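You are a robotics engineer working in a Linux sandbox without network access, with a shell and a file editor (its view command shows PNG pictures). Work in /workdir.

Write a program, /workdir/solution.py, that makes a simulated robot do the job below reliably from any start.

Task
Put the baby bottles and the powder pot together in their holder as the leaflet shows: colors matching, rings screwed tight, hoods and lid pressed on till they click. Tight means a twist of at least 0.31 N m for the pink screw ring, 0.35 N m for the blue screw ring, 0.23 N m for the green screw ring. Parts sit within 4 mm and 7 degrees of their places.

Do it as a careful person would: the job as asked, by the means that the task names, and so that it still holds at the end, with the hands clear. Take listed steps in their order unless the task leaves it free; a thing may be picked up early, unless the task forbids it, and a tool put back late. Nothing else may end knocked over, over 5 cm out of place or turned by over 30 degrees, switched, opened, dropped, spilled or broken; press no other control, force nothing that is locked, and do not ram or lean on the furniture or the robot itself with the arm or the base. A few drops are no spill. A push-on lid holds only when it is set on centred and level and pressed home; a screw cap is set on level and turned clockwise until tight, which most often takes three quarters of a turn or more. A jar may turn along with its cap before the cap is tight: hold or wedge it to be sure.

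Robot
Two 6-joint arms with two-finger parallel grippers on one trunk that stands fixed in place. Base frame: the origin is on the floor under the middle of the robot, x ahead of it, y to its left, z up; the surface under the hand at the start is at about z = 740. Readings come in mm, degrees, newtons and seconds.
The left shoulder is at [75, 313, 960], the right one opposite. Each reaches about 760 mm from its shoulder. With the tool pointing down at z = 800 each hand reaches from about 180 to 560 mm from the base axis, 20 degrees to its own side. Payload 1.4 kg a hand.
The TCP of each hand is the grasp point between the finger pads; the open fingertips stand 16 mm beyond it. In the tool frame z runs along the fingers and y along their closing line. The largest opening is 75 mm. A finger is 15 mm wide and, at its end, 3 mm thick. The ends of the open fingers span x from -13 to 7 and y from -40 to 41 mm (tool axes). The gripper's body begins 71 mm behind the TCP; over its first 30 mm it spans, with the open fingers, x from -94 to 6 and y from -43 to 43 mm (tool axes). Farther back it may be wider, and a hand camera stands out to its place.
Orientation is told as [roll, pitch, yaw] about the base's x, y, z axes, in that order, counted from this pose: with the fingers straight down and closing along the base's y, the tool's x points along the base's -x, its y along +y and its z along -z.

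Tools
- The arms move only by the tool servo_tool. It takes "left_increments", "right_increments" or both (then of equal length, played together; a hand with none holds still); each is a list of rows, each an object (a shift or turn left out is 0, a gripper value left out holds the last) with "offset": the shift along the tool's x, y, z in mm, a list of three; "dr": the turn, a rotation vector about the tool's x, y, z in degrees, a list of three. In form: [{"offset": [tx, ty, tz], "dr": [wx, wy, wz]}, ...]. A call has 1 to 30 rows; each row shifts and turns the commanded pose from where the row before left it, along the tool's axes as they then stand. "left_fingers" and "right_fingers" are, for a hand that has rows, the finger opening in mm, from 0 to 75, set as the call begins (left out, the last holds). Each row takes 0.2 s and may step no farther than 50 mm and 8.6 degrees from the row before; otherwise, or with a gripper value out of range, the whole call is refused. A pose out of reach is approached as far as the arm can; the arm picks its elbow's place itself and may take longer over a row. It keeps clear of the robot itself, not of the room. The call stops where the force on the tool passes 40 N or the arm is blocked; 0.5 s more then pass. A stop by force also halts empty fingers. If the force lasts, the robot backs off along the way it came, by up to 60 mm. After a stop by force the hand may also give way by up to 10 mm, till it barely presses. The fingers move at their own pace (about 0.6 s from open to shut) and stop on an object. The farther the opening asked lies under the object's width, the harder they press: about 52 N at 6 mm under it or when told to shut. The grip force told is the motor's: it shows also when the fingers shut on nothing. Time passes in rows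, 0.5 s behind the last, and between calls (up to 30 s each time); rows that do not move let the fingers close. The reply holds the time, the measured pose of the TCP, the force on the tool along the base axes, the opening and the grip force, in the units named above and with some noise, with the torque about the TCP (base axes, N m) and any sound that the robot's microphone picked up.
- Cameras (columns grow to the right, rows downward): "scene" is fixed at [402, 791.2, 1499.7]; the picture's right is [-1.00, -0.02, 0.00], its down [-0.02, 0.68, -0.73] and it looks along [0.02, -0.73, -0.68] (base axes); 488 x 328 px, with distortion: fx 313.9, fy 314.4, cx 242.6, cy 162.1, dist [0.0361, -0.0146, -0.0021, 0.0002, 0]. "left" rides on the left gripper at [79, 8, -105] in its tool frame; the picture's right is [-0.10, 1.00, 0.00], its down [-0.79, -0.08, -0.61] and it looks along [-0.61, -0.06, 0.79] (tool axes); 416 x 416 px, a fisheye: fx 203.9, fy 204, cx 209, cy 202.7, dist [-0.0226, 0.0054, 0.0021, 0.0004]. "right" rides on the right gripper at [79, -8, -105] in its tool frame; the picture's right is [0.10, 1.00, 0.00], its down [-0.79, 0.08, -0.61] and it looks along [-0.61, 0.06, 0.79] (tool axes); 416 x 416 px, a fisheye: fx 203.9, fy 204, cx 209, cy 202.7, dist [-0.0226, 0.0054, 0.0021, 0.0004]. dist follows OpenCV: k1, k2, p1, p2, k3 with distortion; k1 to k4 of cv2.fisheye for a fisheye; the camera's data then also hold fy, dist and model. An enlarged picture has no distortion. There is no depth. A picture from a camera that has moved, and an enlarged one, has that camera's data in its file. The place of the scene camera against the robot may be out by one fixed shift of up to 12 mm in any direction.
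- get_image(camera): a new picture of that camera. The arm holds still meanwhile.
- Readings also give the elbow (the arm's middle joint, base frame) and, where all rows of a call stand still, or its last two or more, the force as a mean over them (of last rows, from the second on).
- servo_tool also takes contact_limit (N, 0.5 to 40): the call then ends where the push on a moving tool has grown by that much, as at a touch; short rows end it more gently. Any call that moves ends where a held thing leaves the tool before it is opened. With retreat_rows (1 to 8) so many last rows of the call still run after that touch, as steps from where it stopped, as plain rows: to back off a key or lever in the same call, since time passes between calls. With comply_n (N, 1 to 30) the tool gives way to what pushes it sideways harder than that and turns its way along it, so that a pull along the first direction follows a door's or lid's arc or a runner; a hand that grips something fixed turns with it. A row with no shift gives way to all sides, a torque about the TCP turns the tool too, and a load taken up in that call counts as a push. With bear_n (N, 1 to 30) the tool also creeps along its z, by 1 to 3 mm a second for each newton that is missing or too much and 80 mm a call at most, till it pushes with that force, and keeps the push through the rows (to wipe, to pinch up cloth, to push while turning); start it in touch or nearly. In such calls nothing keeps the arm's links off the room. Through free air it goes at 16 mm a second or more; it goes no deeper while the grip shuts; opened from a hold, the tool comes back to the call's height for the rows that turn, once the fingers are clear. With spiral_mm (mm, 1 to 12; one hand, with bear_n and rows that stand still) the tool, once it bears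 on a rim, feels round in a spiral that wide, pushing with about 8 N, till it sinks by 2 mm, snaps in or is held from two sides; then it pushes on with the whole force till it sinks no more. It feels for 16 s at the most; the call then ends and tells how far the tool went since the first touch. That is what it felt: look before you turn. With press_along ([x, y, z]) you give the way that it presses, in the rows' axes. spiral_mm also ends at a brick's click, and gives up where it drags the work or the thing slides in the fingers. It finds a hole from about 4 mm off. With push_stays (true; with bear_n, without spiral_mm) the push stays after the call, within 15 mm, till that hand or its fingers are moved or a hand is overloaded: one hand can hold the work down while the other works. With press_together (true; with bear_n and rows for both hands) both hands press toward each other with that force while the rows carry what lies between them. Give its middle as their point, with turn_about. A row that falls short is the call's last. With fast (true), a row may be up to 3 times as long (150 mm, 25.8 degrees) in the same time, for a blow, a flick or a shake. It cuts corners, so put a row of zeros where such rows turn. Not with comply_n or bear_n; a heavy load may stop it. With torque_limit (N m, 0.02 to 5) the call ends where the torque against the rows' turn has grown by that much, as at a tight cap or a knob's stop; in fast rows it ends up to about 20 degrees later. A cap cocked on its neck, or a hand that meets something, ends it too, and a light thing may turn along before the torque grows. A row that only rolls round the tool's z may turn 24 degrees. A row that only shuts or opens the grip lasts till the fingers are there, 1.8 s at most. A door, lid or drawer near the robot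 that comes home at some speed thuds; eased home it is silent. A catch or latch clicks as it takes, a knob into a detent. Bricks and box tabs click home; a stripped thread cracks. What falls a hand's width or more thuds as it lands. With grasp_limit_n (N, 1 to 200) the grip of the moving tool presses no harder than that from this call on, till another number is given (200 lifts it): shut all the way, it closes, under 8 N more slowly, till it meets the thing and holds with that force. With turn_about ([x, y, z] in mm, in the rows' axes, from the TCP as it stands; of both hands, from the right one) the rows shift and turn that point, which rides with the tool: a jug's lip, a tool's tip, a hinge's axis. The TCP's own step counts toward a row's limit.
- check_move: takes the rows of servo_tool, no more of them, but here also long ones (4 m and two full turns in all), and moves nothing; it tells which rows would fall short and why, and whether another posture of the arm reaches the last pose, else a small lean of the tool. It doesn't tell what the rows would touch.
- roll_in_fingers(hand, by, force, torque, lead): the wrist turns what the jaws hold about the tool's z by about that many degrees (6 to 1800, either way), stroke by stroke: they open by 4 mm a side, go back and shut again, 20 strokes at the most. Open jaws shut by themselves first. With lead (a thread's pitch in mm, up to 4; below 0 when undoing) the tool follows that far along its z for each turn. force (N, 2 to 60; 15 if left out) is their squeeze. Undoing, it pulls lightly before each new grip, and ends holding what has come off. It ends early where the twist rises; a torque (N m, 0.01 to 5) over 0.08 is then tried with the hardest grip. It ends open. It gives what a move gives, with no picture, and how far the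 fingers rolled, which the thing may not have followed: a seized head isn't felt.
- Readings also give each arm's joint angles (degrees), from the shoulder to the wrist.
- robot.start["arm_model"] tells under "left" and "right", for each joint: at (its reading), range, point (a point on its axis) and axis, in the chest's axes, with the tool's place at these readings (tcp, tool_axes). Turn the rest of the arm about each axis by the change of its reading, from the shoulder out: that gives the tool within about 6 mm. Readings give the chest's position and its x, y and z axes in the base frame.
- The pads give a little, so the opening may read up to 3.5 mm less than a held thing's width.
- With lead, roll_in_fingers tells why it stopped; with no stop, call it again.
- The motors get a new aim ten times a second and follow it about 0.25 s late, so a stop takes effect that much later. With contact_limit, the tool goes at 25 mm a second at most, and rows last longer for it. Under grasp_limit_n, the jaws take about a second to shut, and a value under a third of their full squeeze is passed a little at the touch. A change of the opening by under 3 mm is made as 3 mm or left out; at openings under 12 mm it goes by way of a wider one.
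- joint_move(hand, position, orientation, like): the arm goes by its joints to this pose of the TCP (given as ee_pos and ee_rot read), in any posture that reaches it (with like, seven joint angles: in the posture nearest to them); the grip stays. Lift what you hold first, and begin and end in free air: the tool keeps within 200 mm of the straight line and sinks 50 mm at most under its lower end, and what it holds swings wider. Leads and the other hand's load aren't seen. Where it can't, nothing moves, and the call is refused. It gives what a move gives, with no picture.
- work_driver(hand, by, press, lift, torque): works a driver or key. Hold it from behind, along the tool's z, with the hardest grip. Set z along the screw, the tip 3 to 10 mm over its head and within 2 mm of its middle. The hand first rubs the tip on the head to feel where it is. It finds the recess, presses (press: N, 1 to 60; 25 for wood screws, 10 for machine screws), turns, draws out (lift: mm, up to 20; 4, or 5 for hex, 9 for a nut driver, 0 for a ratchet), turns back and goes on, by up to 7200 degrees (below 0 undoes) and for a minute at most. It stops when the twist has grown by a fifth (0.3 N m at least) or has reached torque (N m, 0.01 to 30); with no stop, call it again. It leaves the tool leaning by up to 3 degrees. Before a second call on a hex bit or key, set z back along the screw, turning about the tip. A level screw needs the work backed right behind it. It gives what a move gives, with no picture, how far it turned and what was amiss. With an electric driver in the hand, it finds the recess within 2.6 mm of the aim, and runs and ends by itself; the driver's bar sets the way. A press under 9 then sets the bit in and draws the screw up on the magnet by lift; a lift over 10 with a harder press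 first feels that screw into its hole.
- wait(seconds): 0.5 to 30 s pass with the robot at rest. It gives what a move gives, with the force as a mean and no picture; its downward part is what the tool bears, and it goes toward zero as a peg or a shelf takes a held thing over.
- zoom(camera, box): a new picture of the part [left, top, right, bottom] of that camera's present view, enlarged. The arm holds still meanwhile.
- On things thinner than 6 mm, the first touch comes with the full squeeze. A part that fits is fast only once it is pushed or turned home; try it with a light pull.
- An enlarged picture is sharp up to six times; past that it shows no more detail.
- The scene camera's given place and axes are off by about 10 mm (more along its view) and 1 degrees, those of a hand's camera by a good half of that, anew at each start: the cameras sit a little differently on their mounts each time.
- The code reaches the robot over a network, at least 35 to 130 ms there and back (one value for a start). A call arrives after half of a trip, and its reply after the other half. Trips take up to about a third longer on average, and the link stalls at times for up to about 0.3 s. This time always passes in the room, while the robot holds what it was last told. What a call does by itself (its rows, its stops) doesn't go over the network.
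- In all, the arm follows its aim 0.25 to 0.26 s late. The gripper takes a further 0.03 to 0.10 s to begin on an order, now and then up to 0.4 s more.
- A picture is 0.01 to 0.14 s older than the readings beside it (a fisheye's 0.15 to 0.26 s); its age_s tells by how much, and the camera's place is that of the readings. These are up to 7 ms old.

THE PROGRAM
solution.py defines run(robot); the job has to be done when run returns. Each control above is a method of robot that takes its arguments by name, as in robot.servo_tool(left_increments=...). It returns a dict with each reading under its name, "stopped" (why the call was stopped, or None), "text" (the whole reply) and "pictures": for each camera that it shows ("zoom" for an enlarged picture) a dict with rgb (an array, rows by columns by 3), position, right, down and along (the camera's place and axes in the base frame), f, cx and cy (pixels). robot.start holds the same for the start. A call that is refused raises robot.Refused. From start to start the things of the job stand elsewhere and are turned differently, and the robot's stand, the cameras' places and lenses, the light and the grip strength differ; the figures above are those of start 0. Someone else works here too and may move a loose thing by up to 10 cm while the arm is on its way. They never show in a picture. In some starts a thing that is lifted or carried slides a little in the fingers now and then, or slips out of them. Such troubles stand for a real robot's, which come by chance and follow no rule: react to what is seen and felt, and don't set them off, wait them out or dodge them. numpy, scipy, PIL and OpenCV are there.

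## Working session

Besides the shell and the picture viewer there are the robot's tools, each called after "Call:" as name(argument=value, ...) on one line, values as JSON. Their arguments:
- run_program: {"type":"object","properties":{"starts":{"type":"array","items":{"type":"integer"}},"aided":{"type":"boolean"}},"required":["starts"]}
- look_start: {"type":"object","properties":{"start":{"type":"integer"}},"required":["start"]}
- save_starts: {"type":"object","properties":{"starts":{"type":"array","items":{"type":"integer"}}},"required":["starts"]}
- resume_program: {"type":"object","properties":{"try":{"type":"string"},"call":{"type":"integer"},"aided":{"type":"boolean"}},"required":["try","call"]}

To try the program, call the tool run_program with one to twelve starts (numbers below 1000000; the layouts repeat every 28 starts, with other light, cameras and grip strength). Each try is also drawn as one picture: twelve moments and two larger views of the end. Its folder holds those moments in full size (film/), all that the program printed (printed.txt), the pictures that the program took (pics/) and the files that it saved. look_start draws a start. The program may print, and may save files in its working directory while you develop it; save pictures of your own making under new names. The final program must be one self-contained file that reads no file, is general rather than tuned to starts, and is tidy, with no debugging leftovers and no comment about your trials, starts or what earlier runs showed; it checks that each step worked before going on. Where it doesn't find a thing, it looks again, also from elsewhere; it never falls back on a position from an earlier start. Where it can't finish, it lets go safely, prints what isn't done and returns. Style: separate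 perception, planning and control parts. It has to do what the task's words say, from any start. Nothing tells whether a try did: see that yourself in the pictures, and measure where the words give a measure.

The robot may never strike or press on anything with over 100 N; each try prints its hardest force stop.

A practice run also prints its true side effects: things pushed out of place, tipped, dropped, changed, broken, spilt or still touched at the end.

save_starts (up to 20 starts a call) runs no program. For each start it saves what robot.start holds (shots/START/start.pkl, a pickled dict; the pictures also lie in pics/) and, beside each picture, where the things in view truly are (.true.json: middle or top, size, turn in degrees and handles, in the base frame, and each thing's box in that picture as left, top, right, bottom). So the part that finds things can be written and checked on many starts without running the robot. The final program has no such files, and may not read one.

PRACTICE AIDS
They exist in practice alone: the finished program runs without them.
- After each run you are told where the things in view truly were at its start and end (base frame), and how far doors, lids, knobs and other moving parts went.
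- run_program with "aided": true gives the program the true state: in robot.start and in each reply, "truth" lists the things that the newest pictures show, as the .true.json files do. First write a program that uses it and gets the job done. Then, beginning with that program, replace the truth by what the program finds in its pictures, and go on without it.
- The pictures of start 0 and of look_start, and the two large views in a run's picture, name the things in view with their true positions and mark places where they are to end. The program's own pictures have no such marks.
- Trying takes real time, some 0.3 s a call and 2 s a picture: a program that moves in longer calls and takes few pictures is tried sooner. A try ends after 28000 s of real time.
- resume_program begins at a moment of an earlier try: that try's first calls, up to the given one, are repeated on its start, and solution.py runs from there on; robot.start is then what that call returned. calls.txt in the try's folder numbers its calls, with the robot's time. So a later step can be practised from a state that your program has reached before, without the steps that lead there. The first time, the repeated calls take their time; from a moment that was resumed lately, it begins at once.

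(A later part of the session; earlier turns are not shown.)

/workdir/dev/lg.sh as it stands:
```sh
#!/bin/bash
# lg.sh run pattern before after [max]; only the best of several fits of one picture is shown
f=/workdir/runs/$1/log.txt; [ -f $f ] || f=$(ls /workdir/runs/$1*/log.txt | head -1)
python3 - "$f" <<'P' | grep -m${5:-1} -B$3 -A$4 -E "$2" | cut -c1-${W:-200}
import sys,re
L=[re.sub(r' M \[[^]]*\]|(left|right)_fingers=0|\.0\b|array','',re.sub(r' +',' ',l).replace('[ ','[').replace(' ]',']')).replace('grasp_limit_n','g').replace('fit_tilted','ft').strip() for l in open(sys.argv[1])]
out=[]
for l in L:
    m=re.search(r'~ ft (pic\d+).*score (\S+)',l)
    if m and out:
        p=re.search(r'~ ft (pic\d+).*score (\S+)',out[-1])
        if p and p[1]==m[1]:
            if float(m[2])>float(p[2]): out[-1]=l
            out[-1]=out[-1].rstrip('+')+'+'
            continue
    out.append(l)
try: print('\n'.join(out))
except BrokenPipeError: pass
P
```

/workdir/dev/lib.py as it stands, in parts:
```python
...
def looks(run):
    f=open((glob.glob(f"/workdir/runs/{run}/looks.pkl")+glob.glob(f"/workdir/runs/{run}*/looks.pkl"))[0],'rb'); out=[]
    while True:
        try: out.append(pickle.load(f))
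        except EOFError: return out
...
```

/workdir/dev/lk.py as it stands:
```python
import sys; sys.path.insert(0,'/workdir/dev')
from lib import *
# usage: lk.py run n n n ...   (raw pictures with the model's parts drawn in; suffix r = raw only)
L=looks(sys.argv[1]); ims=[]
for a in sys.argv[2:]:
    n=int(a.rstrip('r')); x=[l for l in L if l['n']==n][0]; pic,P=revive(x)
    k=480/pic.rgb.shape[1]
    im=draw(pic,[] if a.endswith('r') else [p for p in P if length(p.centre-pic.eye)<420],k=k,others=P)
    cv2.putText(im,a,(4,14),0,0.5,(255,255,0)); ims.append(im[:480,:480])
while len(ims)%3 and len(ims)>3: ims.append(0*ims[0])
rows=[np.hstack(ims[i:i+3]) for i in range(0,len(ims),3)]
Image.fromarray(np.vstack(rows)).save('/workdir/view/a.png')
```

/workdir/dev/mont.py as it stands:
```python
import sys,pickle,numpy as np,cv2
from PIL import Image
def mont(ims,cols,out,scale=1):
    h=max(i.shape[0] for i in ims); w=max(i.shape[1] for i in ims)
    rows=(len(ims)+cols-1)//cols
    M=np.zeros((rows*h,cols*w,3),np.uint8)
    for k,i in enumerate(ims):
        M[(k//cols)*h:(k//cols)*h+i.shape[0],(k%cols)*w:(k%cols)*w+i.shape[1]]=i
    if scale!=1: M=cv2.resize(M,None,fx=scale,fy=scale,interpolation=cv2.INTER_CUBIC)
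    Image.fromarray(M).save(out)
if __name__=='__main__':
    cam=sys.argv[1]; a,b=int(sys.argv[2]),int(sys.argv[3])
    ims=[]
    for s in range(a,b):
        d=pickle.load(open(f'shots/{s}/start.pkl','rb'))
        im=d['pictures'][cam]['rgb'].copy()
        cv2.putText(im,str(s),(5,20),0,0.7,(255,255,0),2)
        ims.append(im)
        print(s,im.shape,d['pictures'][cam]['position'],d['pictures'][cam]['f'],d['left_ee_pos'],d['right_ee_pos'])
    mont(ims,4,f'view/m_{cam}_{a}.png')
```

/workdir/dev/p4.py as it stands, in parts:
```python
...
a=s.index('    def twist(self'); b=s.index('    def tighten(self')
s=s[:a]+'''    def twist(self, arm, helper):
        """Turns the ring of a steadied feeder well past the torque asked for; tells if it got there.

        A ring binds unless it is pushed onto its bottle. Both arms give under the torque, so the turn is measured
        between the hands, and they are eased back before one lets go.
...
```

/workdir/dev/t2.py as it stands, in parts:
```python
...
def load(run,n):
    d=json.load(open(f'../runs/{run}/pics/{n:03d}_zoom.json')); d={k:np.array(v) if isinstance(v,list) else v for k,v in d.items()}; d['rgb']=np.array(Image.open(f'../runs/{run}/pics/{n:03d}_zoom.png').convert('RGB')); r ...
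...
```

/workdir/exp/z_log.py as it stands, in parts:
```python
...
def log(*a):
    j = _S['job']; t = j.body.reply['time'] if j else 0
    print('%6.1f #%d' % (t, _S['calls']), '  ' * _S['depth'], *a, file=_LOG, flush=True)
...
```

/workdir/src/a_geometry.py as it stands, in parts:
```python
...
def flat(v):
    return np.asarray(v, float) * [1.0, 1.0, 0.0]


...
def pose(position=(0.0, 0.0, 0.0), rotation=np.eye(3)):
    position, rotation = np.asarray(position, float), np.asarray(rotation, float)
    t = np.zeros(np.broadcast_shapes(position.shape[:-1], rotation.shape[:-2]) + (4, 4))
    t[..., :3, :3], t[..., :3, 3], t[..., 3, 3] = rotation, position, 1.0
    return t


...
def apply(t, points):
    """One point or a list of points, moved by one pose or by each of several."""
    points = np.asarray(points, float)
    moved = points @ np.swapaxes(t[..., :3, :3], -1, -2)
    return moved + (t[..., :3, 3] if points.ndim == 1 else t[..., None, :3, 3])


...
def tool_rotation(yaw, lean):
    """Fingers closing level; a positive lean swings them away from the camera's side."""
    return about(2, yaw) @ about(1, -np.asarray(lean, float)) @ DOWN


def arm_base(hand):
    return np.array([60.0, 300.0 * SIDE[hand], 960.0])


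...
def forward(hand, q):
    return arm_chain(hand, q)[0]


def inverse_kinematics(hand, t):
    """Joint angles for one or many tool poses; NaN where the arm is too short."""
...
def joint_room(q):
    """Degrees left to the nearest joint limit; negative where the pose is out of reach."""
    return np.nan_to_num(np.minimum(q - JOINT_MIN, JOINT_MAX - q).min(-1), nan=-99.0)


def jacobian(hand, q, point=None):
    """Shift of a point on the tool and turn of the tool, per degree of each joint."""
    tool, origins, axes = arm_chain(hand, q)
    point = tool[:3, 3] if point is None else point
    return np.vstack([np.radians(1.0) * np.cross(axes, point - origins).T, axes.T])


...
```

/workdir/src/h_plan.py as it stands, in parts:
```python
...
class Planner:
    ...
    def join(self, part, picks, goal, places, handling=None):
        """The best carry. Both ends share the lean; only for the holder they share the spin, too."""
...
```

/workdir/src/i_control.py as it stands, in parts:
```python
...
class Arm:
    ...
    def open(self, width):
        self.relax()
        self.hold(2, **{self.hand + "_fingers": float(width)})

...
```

```bash
cd /workdir; cat > dev/flex.py <<'E'
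from lib import *
R=[]
for s in (1,4):
    r=pickle.load(open(f'/workdir/runs/051_start{s}/k.pkl','rb')); R+=[r[i:i+11] for i in range(0,len(r),11)]
def res(x,show=False):
    C=np.array([x[0],x[1],x[2],x[3],x[4],0]); out=[]
    for g in R:
        h=g[0][0]; K=np.array([80,80,80,10,10,10.])
        P=np.array([apply(forward(h,q-C*K*np.radians(d)),[0,0,15.]) for _,d,t,q in g]); 
        e=np.diff(P,axis=0); out.append(e[:,:].ravel())
        if show: print(h,(P-P[0]).round(1)[[3,4,5,8,10]].tolist())
    return np.concatenate(out)
s=least_squares(res,np.zeros(5),loss='soft_l1',f_scale=0.5); print(s.x.round(3).tolist(),np.std(s.fun)); res(s.x,True)
import glob
for f in sorted(glob.glob('/workdir/runs/049*/state_*.pkl'))[::25]:
    st=pickle.load(open(f,'rb')); print([ (a['model']['errors'][6:12]).round(2).tolist() for a in st['arms'].values()], [a['trail'].round(2).tolist() for a in st['arms'].values()])
E
cd dev; OMP_NUM_THREADS=1 python3 flex.py
```

```text
[-0.435, 0.063, 0.07, 0.574, 3.866] 1.327595089152101
left [[0.1, -1.6, 0.9], [-1.0, 0.2, -0.3], [0.2, 0.3, 0.9], [-1.7, 0.7, -3.0], [0.4, 1.0, -0.6]]
left [[-2.6, -2.5, 0.8], [-4.4, -3.8, 0.5], [-2.7, -4.3, 1.5], [-5.6, -3.7, -2.3], [-1.3, 0.8, -0.3]]
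right [[0.5, 1.3, 1.2], [-1.6, 0.7, 0.9], [-0.6, 0.4, 0.5], [-0.8, -1.3, -2.0], [0.9, -1.3, -0.6]]
right [[1.0, 1.6, 1.4], [0.7, 2.2, 1.1], [1.1, 1.0, 0.8], [0.2, -0.4, -3.2], [-0.1, -1.3, -0.9]]
left [[2.4, 0.0, -0.2], [2.2, 0.1, 0.1], [2.3, -0.9, 0.2], [1.2, 0.2, -1.9], [-0.5, 0.0, 0.0]]
left [[0.5, 1.2, -1.1], [0.7, 1.9, -1.0], [-0.1, 1.3, -1.4], [1.2, 1.6, -5.0], [-1.3, 1.1, -0.4]]
right [[0.7, -0.8, 1.2], [1.0, -1.5, 1.7], [0.4, 0.0, 1.4], [-2.0, 0.4, -1.8], [-0.1, 0.5, -0.8]]
right [[0.7, 0.7, 0.9], [0.5, 0.2, 0.6], [2.9, 0.6, 2.0], [0.2, 1.1, -2.3], [-0.4, 1.8, -0.9]]
[[0.0, 0.0, -0.03, 0.53, 0.08, -0.0], [0.0, 0.03, 0.04, 0.15, 0.04, -0.0]] [[0.29, 0.88, 0.35, 0.57, 0.34, 0.37], [0.24, 0.75, 0.39, 0.53, 0.68, 0.38]]
[[0.0, 0.0, -0.03, 0.53, 0.08, -0.0], [0.0, 0.03, 0.04, 0.15, 0.04, -0.0]] [[0.24, 0.9, 0.67, 0.64, 0.28, 0.36], [0.13, 1.14, 0.3, 0.58, 0.48, 0.31]]
[[-0.0, 0.04, -0.04, 0.34, 0.06, 0.0], [0.0, 0.03, -0.08, 0.32, 0.05, -0.0]] [[0.21, 0.73, 0.37, 0.68, 0.41, 0.36], [0.28, 0.71, 0.27, 0.76, 0.39, 0.47]]
[[-0.0, 0.06, 0.0, 0.1, -0.03, 0.0], [-0.0, 0.07, 0.26, 0.39, 0.05, -0.0]] [[0.26, 0.81, 0.64, 0.65, 0.51, 0.29], [0.24, 1.0, 0.7, 0.59, 0.42, 0.48]]
[[0.0, 0.02, -0.04, 0.21, 0.03, 0.0], [0.0, 0.03, -0.05, 0.14, 0.11, -0.0]] [[0.22, 0.78, 0.3, 0.24, 0.45, 0.27], [0.22, 0.68, 0.52, 0.66, 0.42, 0.36]]
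[[0.0, 0.01, -0.49, 0.03, 0.15, 0.0], [-0.0, 0.02, 0.06, 0.06, 0.04, 0.0]] [[0.1, 0.92, 0.39, 0.35, 0.43, 0.32], [0.22, 0.86, 0.45, 0.49, 0.46, 0.31]]
[[-0.0, 0.03, -0.63, -0.11, 0.05, 0.0], [0.0, 0.02, -0.04, 0.11, 0.01, -0.0]] [[0.24, 1.09, 0.78, 0.64, 0.49, 0.39], [0.25, 1.0, 0.92, 0.72, 0.53, 0.47]]
[[-0.0, 0.02, 0.02, 0.41, 0.06, -0.0], [-0.0, 0.05, -0.06, 0.15, 0.07, -0.0]] [[0.13, 0.82, 0.56, 0.69, 0.39, 0.36], [0.27, 0.63, 0.32, 0.47, 0.58, 0.44]]
[[-0.0, 0.06, -0.1, 0.04, -0.01, 0.0], [0.0, 0.02, 0.01, 0.36, 0.04, 0.0]] [[0.2, 0.97, 0.53, 0.57, 0.42, 0.44], [0.19, 0.81, 0.62, 0.7, 0.38, 0.28]]
[[-0.0, 0.06, -0.1, 0.04, -0.01, 0.0], [0.0, 0.02, 0.01, 0.36, 0.04, 0.0]] [[0.14, 0.93, 0.29, 0.37, 0.4, 0.44], [0.19, 0.81, 0.62, 0.7, 0.38, 0.28]]
[[-0.0, 0.06, -0.1, 0.04, -0.01, 0.0], [0.0, 0.02, 0.01, 0.36, 0.04, 0.0]] [[0.19, 0.91, 0.46, 0.43, 0.44, 0.5], [0.17, 1.02, 0.76, 0.89, 0.48, 0.28]]
[[-0.0, 0.06, -0.1, 0.04, -0.01, 0.0], [0.0, 0.02, 0.01, 0.36, 0.04, 0.0]] [[0.24, 0.93, 0.51, 0.57, 0.38, 0.48], [0.17, 1.02, 0.76, 0.89, 0.48, 0.28]]
```

```bash
cd /workdir; W=170 dev/lg.sh 049_start12 "MISHAP it does not sit right" 18 1 1 2>/dev/null; echo; W=170 dev/lg.sh 049_start20 "MISHAP the amber" 16 1 1 2>/dev/null
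```

```text
1082 #607 take -> True
1082 #607 seat R green well@[369. 65.5 768.]/0
1082 #607 sight_seat R green well@[369. 65.5 768.]/0
1087.2 #609 ~ review pic180 moved ['pink hood [7. 6. 0.]'] gone []
1087.2 #609 look_at_held R
1087.2 #610 ~ ft pic181 green ring@[396.4 21.5 939.9]/1 d[0.3 0.4 0.9] score 0.90 [green screw ring [381, 17, 935] yaw -176 tilt 1 z[924, 946]]
1087.2 #610 look_at_held -> None inside [0.2 0.4 18.8] axis [-24. -1. -97.]
1087.2 #611 ~ fit_parts pic182 ['bottle', 'vent', 'teat'] Fit q0.74 s1.00 d[-0.3 -0.7 -0.2]
1087.2 #611 ~ overlap teat 0.74
1087.2 #611 sight_seat -> (T[370.9 61.6 873.8] yaw 35 lean 14, [374.4 64.3 855.5])
1087.2 #611 lower_on R T[370.9 61.6 873.8] yaw 35 lean 14 [374.4 64.3 855.5]
1092.5 #613 centre [-0.7 -0.1 -16.8] -> [-0.7 -0.1 -16.8] 0
1094.4 #614 . r 5 contact_limit=16 T[371.6 62.2 876.9] yaw 35 lean 14 F [-1.9, -0.8, 2.3] w 50.3
1096.2 #615 . r 6 bear_n=5 T[370.3 61.3 873.3] yaw 35 lean 14 F [0.8, 1.38, 5.1] w 50.3
1096.2 #615 lower_on -> True
1096.2 #615 lowered [-0.5 -0.3 -0.5]
1099.9 #618 inspect R green ring@[374.7 65. 864.3]/0 [374.4 64.3 855.5]
1099.9 #619 ~ ft pic183 green ring@[369.1 67.3 871.7]/1 d[-5.3 3. 1.3] score 0.92 [green screw ring [359, 59, 866] yaw -171 tilt 0 z[856, 877]]
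1099.9 #619 MISHAP it does not sit right
1099.9 #619 MISHAP it does not sit right

893.9 #487 ~ ft pic133 pink ring@[416.5 -129.1 936.2]/1 d[1. -0.3 -0.6] score 0.94 [pink screw ring [418, -126, 930] yaw 151 tilt 1 z[919, 941]]
893.9 #487 look_at_held -> None inside [-2. 0.2 17.1] axis [-4. 0. -100.]
893.9 #488 ~ fit_parts pic134 ['bottle', 'vent', 'teat'] Fit q0.18 s1.00 d[-3.5 0.5 0.2]
896 #490 look_at_held R
896 #491 ~ ft pic136 pink ring@[441.8 -84.4 937.8]/1 d[-0. 0.1 0.2] score 0.95 [pink screw ring [445, -82, 932] yaw 151 tilt 1 z[921, 943]]
896 #491 look_at_held -> None inside [-1.9 0.2 16.9] axis [-4. 0. -100.]
896 #492 ~ fit_parts pic137 ['bottle', 'vent', 'teat'] Fit q0.14 s1.00 d[-1.3 5.6 -1.9]
898.8 #494 ~ review pic138 moved [] gone ['green hood']
898.8 #494 look_at_held R
898.8 #495 ~ ft pic139 pink ring@[361.1 -129.3 934.8]/0 d[-0. 0. 0.] score 0.93 [pink screw ring [363, -128, 928] yaw 151 tilt 1 z[917, 939]]
898.8 #495 look_at_held -> None inside [-1.9 0.2 16.8] axis [-4. 0. -100.]
898.8 #496 ~ fit_parts pic140 ['bottle', 'vent', 'teat'] Fit q0.12 s1.00 d[0.2 1.6 -0.9]
901 #498 look_at_held R
901 #499 ~ ft pic142 pink ring@[387.7 -116.3 971.7]/0 d[0. -0. -0.] score 0.93 [pink screw ring [391, -114, 966] yaw 151 tilt 0 z[955, 977]]
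901 #499 look_at_held -> None inside [-1.9 0.2 16.8] axis [-4. 1. -100.]
901 #500 ~ fit_parts pic143 ['bottle', 'vent', 'teat'] Fit q0.14 s1.00 d[1.3 4. -1.2]
901 #500 MISHAP the amber teat is not where it was seen before
901 #500 MISHAP the amber teat is not where it was seen before
```

```bash
cd /workdir/dev; OMP_NUM_THREADS=1 python3 lk.py 049_start20 132 134 134r 137 140 143
```

```text
(no output)
```

View /workdir/view/a.png

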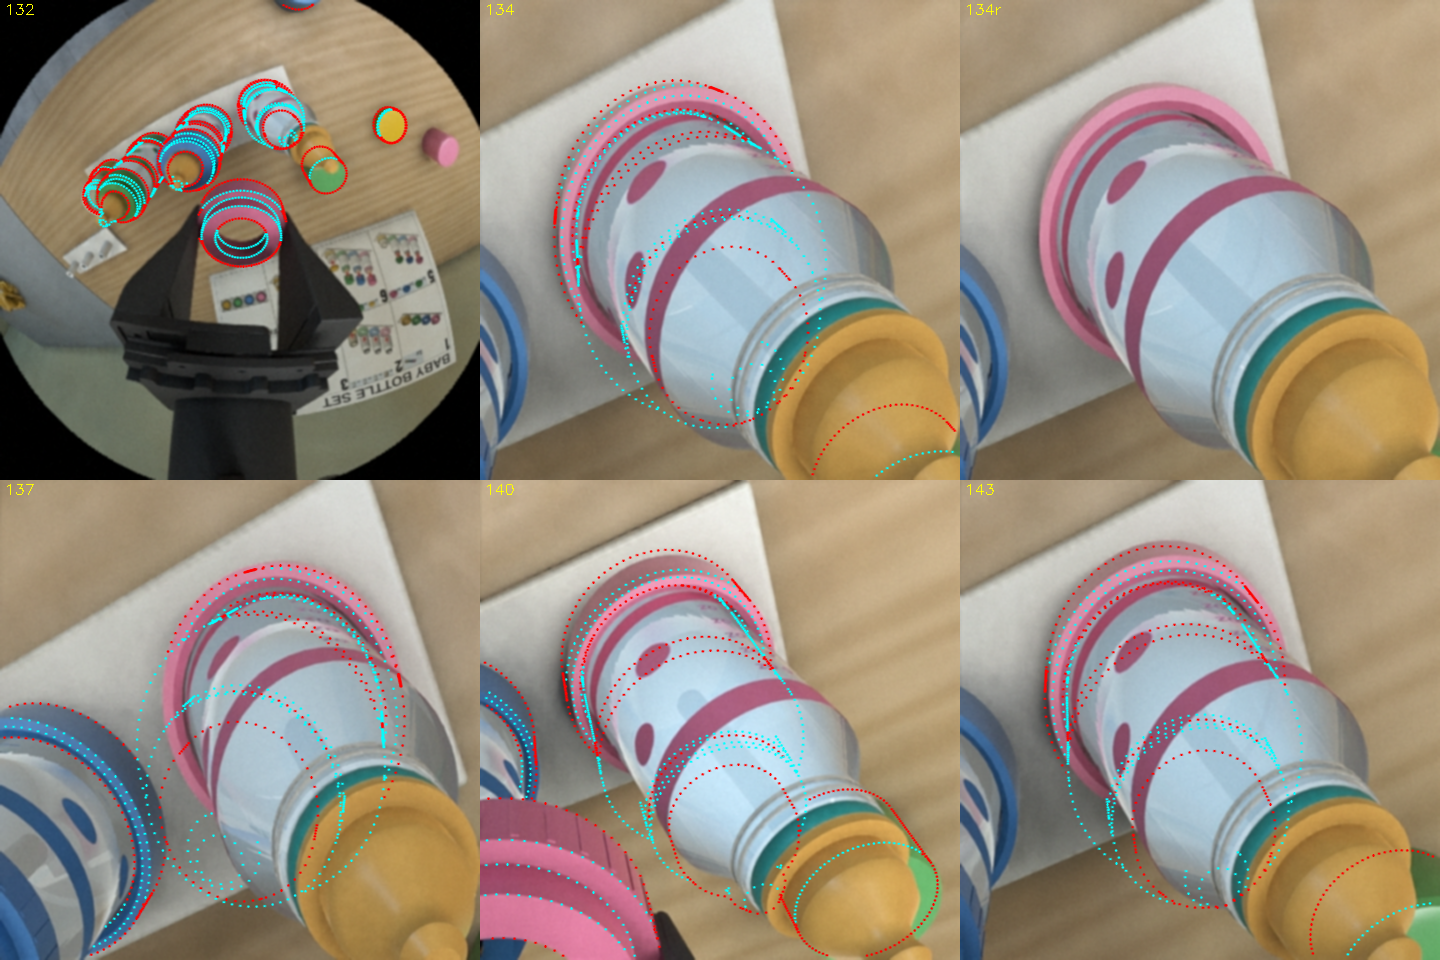

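```bash
cd /workdir/dev; cat > tilt.py <<'E'
from lib import *
for run in sorted(glob.glob('/workdir/runs/'+sys.argv[1])):
    name=run.split('/')[-1]; last={}
    for x in looks(name):
        held=x['parts'][x['held']][:2] if x['held'] is not None else None
        for t in x['truth'] or []:
            if 'baby' in t['name'] or 'pot' in t['name'] and 'lid' not in t['name']:
                if held and held[0] in ('bottle','feeder','pot') and (held[1] in t['name'] or held[0]=='pot'): last.pop(t['name'],0); continue
                p=last.get(t['name'],(0,0,0))
                if abs(t['tilt']-p[1])>=3: print(name,t['name'],'pic',p[0],'->',x['n'],'tilt',p[1],'->',t['tilt'],t['centre'],t['foot_top_z'],held)
                last[t['name']]=(x['n'],t['tilt'])
E
OMP_NUM_THREADS=1 python3 tilt.py '049*'
```

```text
049_start11 pink baby bottle pic 217 -> 218 tilt 0 -> 13 [408.0, 186.0, 808.0] [746.0, 869.0] ('feeder', 'green')
049_start12 blue baby bottle pic 185 -> 186 tilt 0 -> 8 [362.0, -25.0, 807.0] [748.0, 866.0] ('ring', 'green')
049_start12 blue baby bottle pic 188 -> 189 tilt 8 -> 0 [357.0, -19.0, 804.0] [748.0, 860.0] ('ring', 'green')
049_start12 blue baby bottle pic 194 -> 195 tilt 0 -> 10 [356.0, -28.0, 807.0] [746.0, 868.0] ('ring', 'green')
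049_start12 blue baby bottle pic 197 -> 198 tilt 10 -> 0 [358.0, -19.0, 804.0] [748.0, 860.0] None
049_start20 pink baby bottle pic 121 -> 122 tilt 0 -> 15 [399.0, -74.0, 809.0] [748.0, 870.0] ('feeder', 'green')
049_start20 pink baby bottle pic 165 -> 169 tilt 15 -> 0 [390.0, -81.0, 804.0] [748.0, 860.0] None
049_start4 pink baby bottle pic 203 -> 204 tilt 0 -> 12 [489.0, -61.0, 808.0] [747.0, 868.0] None
049_start4 pink baby bottle pic 226 -> 227 tilt 12 -> 15 [489.0, -59.0, 809.0] [746.0, 871.0] None
049_start7 pink baby bottle pic 0 -> 501 tilt 0 -> 90 [539.0, 367.0, 766.0] [739.0, 794.0] None
```

```bash
cd /workdir; W=170 dev/lg.sh 049_start20 "pic121" 3 14 1 2>/dev/null; echo;  W=170 dev/lg.sh 049_start11 "pic217" 3 12 1 2>/dev/null; ls runs/049_start20/ runs/049_start20/film | head -30 | tr '\n' ' '
```

```text
798.9 #428 ~ ft pic120 green feeder@[336.1 -41.1 926.6]/44 d[0. 0. -0.] score 0.79 [green screw ring [335, -43, 926] yaw -97 tilt 44 z[895, 957]]
798.9 #428 look_at_held -> None inside [-1.9 0. 117.7] axis [-0. 0. -100.]
803 #430 steady L T[366.9 -1. 884.] yaw 54 lean -45
804.7 #432 ~ ft pic121 green feeder@[335.3 -41.4 924.5]/44 d[-0.7 0.1 -1.9] score 0.68 [green screw ring [335, -43, 926] yaw -97 tilt 44 z[895, 957]]
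807.2 #433 centre [-0.3 -1.5 -1.2] -> [-0.3 -1.5 -1.2] 0
809.2 #434 . l 6 g=59  T[361.5 -2.7 877.9] yaw 55 lean -45 F [-0.17, 0.05, 0.58] w 50.9
809.2 #435 TRUE before ring [334, -43, 926] tilt 44/44 yaw -97/-52 rel 45
809.2 #435 twist R L
815.6 #437 . r 28 bear_n=18 torque_limit=0.51 T[335.5 -21.3 896.5] yaw -22 lean 7 F [-1.6, -0.8, -0.8] w 51.5 stopped in row 15 (right hand): the torque grew by the amoun
820.4 #439 . r 27 bear_n=24 torque_limit=0.51 T[352. 11.8 867.4] yaw -20 lean 7 F [-2.2, -1.7, 2.2] w 51.5 stopped in row 12 (right hand): the torque grew by the amount a
821.9 #440 . r 27 bear_n=30 torque_limit=0.51 T[359.5 17.7 866.8] yaw -19 lean 8 F [0.2, -0.8, 2.5] w 51.5 stopped in row 5 (right hand): the torque grew by the amount as
821.9 #440 twist -> True
821.9 #441 TRUE after ring [364, 21, 861] tilt 45/45 yaw -99/-45 rel 54
826.3 #443 SHORT {'left': ([2.2, -6.6, 4.4, -4.7, 23.9, 11.1])} {'left': ([10.6, 15.5, 103.6, 53.7, 65.7, 79.8])}
826.3 #443 seat R green well@[389.9 -245.6 768.]/0
826.3 #443 sight_seat R green well@[389.9 -245.6 768.]/0
836.9 #448 ~ review pic122 moved ['yellow well [-11. 2. 0.]', 'cream pot [-11. 2. 0.]'] gone []
836.9 #448 look_at_held R

1354.6 #689 ~ ft pic216 green feeder@[340.6 37.3 1039.5]/44 d[-0.2 -0.2 0.1] score 0.82 [green screw ring [340, 34, 1038] yaw -158 tilt 44 z[1006, 1070]]
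1354.6 #689 look_at_held -> None inside [12.7 0.4 113.9] axis [-14. -0. -99.]
1359 #691 steady L T[366.6 79. 993.9] yaw 54 lean -45
1361 #693 ~ ft pic217 green feeder@[341.3 37.1 1035.3]/44 d[1. -0.4 -3.8] score 0.60 [green screw ring [340, 34, 1038] yaw -158 tilt 44 z[1006, 1069]]
1363.7 #694 centre [0.4 -1. -1.2] -> [0.4 -1. -1.2] 0
1365.8 #695 . l 6 g=59  T[367.1 75.2 988.6] yaw 55 lean -45 F [-0.23, 1.24, 0.05] w 50.4
1365.8 #696 TRUE before ring [340, 34, 1037] tilt 44/44 yaw -158/107 rel 265
1365.8 #696 twist R L
1370.5 #698 . r 28 bear_n=18 torque_limit=0.51 T[348. 48.9 1021.6] yaw -11 lean 30 F [0.6, -0.2, -0.8] w 50.4 stopped in row 14 (right hand): the torque grew by the amoun
1374.8 #700 . r 27 bear_n=24 torque_limit=0.51 T[366.7 79.7 991.2] yaw -12 lean 26 F [-1.7, -1.4, 0] w 50.4 stopped in row 14 (right hand): the torque grew by the amount 
1379.2 #701 . r 26 bear_n=30 torque_limit=0.51 T[378.9 113. 969.6] yaw -13 lean 20 F [-0.3, -2.2, 2.9] w 50.4 stopped in row 17 (right hand): the torque grew by the amoun
1379.2 #701 twist -> True
1379.2 #702 TRUE after ring [385, 111, 965] tilt 42/42 yaw -166/108 rel 274
1384.3 #704 SHORT {'left': ([2. , -8.6, 4.8, -9.8, 26.8, 20.4])} {'left': ([-8.8, -8.8, 113.8, 58.5, 60.1, 87.1])}
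1384.3 #704 seat R green well@[401.3 18.1 768.]/0
1384.3 #704 sight_seat R green well@[401.3 18.1 768.]/0
runs/049_start20/: calls.txt film film.png log.txt looks.pkl pics printed.txt room.pkl solution.py state_114.pkl state_135.pkl state_156.pkl state_187.pkl state_211.pkl state_231.pkl state_250.pkl state_270.pkl state_291.pkl state_323.pkl state_364.pkl state_385.pkl state_39.pkl state_417.pkl state_459.pkl state_476.pkl state_507.pkl state_571.pkl state_595.pkl state_617.pkl 
```

```bash
cd /workdir; sed -n 1,45p src/a_geometry.py; python3 - <<'E'
import pickle
s=pickle.load(open('/workdir/shots/5/start.pkl','rb')); print(list(s)); print(s['text'][:300])
E
cat dev/rel2.py | head -30; cat dev/pl.py
```

```text
"""Assembles a baby bottle set in its holder with two soft-jointed arms.

Sections: geometry, models, perception, planning, control and the job itself.
Lengths are in mm, angles in degrees, poses are 4 x 4 matrices in the base frame.
"""
import itertools
from collections import Counter
from contextlib import suppress
from dataclasses import dataclass, replace

import cv2
import numpy as np
from scipy import ndimage
from scipy.linalg import block_diag
from scipy.optimize import least_squares
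from scipy.spatial import ConvexHull
from scipy.spatial.transform import Rotation

# =============================================================================
# Geometry
# =============================================================================

X, Y, Z = np.eye(3)
TABLE = 740.0
SIDE = {"left": 1, "right": -1}
DOWN = np.diag([-1.0, 1.0, -1.0])

UPPER_ARM = 264.0
FOREARM = np.array([245.0, 0.0, 60.0])
WRIST_LINK = 74.0
WRIST_TO_TCP = np.array([44.0, 0.0, 166.3])
JOINT_MIN = np.array([-148.0, -88.0, 14.0, -88.0, 2.0, -118.0])
JOINT_MAX = np.array([173.0, 118.0, 175.0, 88.0, 178.0, 118.0])


def unit(v):
    v = np.asarray(v, float)
    return v / np.maximum(np.linalg.norm(v, axis=-1, keepdims=True), 1e-12)


def length(v):
    return np.linalg.norm(v, axis=-1)


def wrap(angle):
['stopped', 'text', 'time', 'left_ee_pos', 'left_ee_rot', 'left_ft_force', 'left_ft_torque', 'left_gripper_width', 'left_grasp_force', 'left_joint angles', 'left_elbow', 'right_ee_pos', 'right_ee_rot', 'right_ft_force', 'right_ft_torque', 'right_gripper_width', 'right_grasp_force', 'right_joint angles', 'right_elbow', 'chest position', 'chest axes', 'pictures', 'arm_model']
time: 0.0
left_ee_pos: [311.8, 117.8, 992.5]
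left_ee_rot: [-1.0, -0.4, -0.4]
left_ft_force: [-0.4, 0.3, 0.7]
left_ft_torque: [0.01, 0.02, 0.02]
left_gripper_width: 74.9
left_grasp_force: 0.1
left_joint angles: [31.3, 15.9, 0.0, 83.5, 79.8, 89.4, 31.0]
left_elbow: [139.1, 252.1, 1214.0]
right_ee_pos:
import sys,pickle,glob
for pat in sys.argv[1:]:
  for run in sorted(glob.glob(f'/workdir/runs/{pat}')):
    try: f=open(f'{run}/looks.pkl','rb')
    except Exception: continue
    L=[]
    while True:
        try: l=pickle.load(f); L.append((l['n'],l['truth']))
        except Exception: break
    for c in ('pink','blue','green'):
        out=[];last=None;first=None
        for n,T in L:
            d={t['name']:t for t in T or []}; r,b=d.get(c+' screw ring'),d.get(c+' baby bottle')
            if r and b and 54<r['centre'][2]-b['centre'][2]<66 and abs(r['centre'][0]-b['centre'][0])<6 and r['tilt']<5:
                v=(b['yaw']-r['yaw'])%360; dz=r['centre'][2]-b['centre'][2]
                if first is None: first=v
                if last is None or abs(v-last)>1.5: out.append('%d(z%d)@p%d'%((v-first)%360,dz,n)); last=v
        if out: print(run.split('/')[-1],c,'first',first,' '.join(out))
from lib import *
def setup(s):
    arms,pics=load_survey(s,cal=True); P=old_parts(s); f=f'/workdir/dev/room{s}.pkl'
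    if os.path.exists(f):
        room=Room.__new__(Room); room.__dict__=pickle.load(open(f,'rb')); room.forget(P)
    else:
        room=Room(pics,P); pickle.dump(room.__dict__|{'distances':None},open(f,'wb'))
    for p in P:
        if p.kind=='vent' and p.centre[2]<757.3: p.pose=shifted(p.pose,(757.3-p.centre[2])*Z)
    return Planner({h:a.model for h,a in arms.items()},room,P)
def lean_of(T): return np.degrees(np.arctan2(-T[2,0],-T[2,2]))*-1*-1
def simulate(s,verbose=False):
    t0=time.time(); pl=setup(s); log=[]; n=[0]; Q={h:pl.models[h].joints(pose([230,470*SIDE[h],1000],tool_rotation(0,0))) for h in SIDE}
    def do(c,tag):
        p=c.part; H=c.handling; m=pl.models[c.hand]; T=p.frame@c.grasp; n[0]+=1
        load=pl.wells if p.kind=='well' else [p]
        a=m.joints(shifted(T,approach_height(p)*Z)); b=m.joints(shifted(c.end,(H.lift if c.goal.well else approach_height(c.goal))*Z))
        pl.route(c.hand,Q[c.hand],a,H.opening,pl.parts,np.zeros((0,3)))
        pl.route(c.hand,a,b,H.width,pl.others(*load),apply(inverse(T),np.vstack([x.skin for x in load]))); Q[c.hand]=b
        ln=lambda T:np.degrees(np.arcsin(-T[2,0]))
        log.append('%s%s:%s%s(%d,%d|%.0f)'%(tag,c.hand[0].upper(),p.colour[0],p.kind+'*'*(H is not HANDLING[p.kind]),ln(T),ln(c.end),c.cost)+('' if c.goal.well else '>%d,%d'%tuple(c.goal.centre[:2])))
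        M=c.goal.pose@inverse(p.pose)
        for x in load: x.pose=M@x.pose
        p.well=c.goal.well
    try:
        for _ in range(12):
            c=pl.holder_carry()
            if not c: break
            do(c,'h')
        for _ in range(12):
            c=pl.rescue()
            if not c: break
            do(c,'r')
        for kind in STEPS:
            while True:
                left=[p for p in pl.parts if p.kind==kind and p.loose]
                if not left: break
                p=min(left,key=lambda p:strain(p.centre).min()); hops=0
                while p.loose:
                    log.append('?'+p.name); c=pl.next_carry(p,hops); log.pop(); do(c,''); hops+=c.part is p
                    if n[0]>60: raise Mishap('loop')
                if kind=='ring':
                    h,st=pl.stroke(p); log.append('[%s %d@%d]'%(h[0],10*len(st)-10,np.degrees(np.arcsin(-st[0][2,0]))))
                    w=p.well; fd=Part('feeder',p.colour,pose()).seated(w); pl.parts[:]=pl.others(*pl.stack(w)[1:])+[fd]; pl.stacks[p.colour]=('feeder','hood')
                    c=pl.lifting(fd); log.append('[lift %s %s %d|%.0f]'%(c.hand[0],c.part.kind,np.degrees(np.arcsin(-c.end[2,0])),c.cost))
        res='ok'
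    except Mishap as e: res='FAIL '+str(e)+' '+' '.join(log[-2:])
    print(s,res,n[0],'carries %.0fs'%(time.time()-t0),' '.join(l for l in log if verbose or 'well' in l or l[0]=='['),flush=True)
    return pl
if __name__=='__main__':
    for s in map(int,sys.argv[2:]): simulate(s,sys.argv[1]=='v')
```

```bash
cd /workdir/dev; cat > lam.py <<'E'
from lib import *
K=np.array([80,80,80,10,10,10.])
for z,F in ((897,25),(897,0),(867,16),(810,25)):
  row=[]
  for r in range(400,600,20):
    best=None
    for lean in range(0,60):
        T=pose(flat(arm_base('left'))+r*X+z*Z,tool_rotation(0,lean)); q=inverse_kinematics('left',T)
        if not joint_room(q)>2.5 or q[2]<21: continue
        J=jacobian('left',q,apply(T,[0,0,6.])); g=np.degrees(J[:3].T@(-F*Z)/np.radians(1)/1000/K)
        if joint_room(q+g)>0: best=lean; break
    row.append('%d:%s'%(r,best))
  print(z,F,' '.join(row))
E
OMP_NUM_THREADS=1 python3 lam.py; cd ..; grep -h "bear_n" runs/04[5-9]*/log.txt | grep -i -E "snap|click" | sed -E 's/.*(bear_n=[0-9]+).*F (\[[^]]*\]).*w [0-9.]+ (.*)/\1 \2 \3/' | cut -c1-70 | awk '{print $1,$4}' | tr '\n' ' '
```

```text
897 25 400:0 420:0 440:0 460:2 480:6 500:10 520:15 540:20 560:24 580:28
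897 0 400:0 420:0 440:0 460:2 480:6 500:10 520:15 540:20 560:24 580:28
867 16 400:0 420:0 440:0 460:0 480:3 500:8 520:13 540:17 560:22 580:26
810 25 400:0 420:0 440:0 460:0 480:0 500:5 520:9 540:14 560:19 580:23
bear_n=24 22.32] bear_n=16 13.11] bear_n=24 20.54] bear_n=24 20.26] bear_n=16 12.65] bear_n=24 18.49] bear_n=16 11.32] bear_n=16 11.64] bear_n=16 13.92] bear_n=16 12.37] bear_n=16 12.24] bear_n=24 21.69] bear_n=24 20.6] bear_n=24 17.82] bear_n=24 22.5] bear_n=24 20.84] bear_n=16 13.22] bear_n=24 17.26] bear_n=16 12.54] bear_n=16 13.41] bear_n=24 20.05] bear_n=16 10.97] 
```

```bash
cd /workdir; python3 - <<'E'
import re,glob,numpy as np
R=[]
for f in glob.glob('runs/049*/log.txt'):
    for l in open(f):
        m=re.search(r'centre \[(.*?)\] -> \[(.*?)\] (\d)',l)
        if m:
            a,b=[np.array(x.split(),float) for x in (m[1],m[2])]; R.append((np.hypot(*a[:2]),np.hypot(*b[:2]),int(m[3]),a[2],b[2],f[5:17],l[:14]))
A=np.array([r[:5] for r in R]); g=A[:,3]<-6
for n,m in (('gate',g),('grasp',~g)):
    print(n,m.sum(),'before pct',np.percentile(A[m,0],[50,75,90,99]).round(1),'after',np.percentile(A[m,1],[50,75,90,99]).round(1),'iters',np.bincount(A[m,2].astype(int)))
for r in R:
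    if r[1]>2.2: print(np.round(r[:5],1),r[5:])
E
```

```text
gate 149 before pct [2.  2.5 3.2 6.8] after [0.7 0.9 1.3 4.8] iters [19 56 25 19 30]
grasp 270 before pct [1.4 2.  2.6 4. ] after [1.1 1.4 1.7 2.4] iters [175  68  18   2   7]
[ 3.4  4.1  4.   0.6 -3. ] ('049_start4/l', '1337.3 #694   ')
[  5.6   3.4   4.  -34.7 -38.3] ('049_start5/l', ' 278.1 #160   ')
[  7.5   4.    4.  -38.2 -37.7] ('049_start7/l', '1694.4 #1184  ')
[2.3 3.6 4.  1.7 1.5] ('049_start3/l', ' 126.6 #66    ')
[  4.   10.6   4.  -20.6 -28.1] ('049_start3/l', ' 243.6 #134   ')
[ 2.   3.7  4.  -0.2  1.2] ('049_start3/l', '1315.8 #730   ')
[  1.9   3.9   4.  -31.2 -29.7] ('049_start20/', ' 135.8 #83    ')
[  2.3   4.9   4.  -30.5 -28. ] ('049_start1/l', ' 133.8 #77    ')
[  2.3   4.7   4.  -20.2 -21.1] ('049_start1/l', ' 582.7 #346   ')
```

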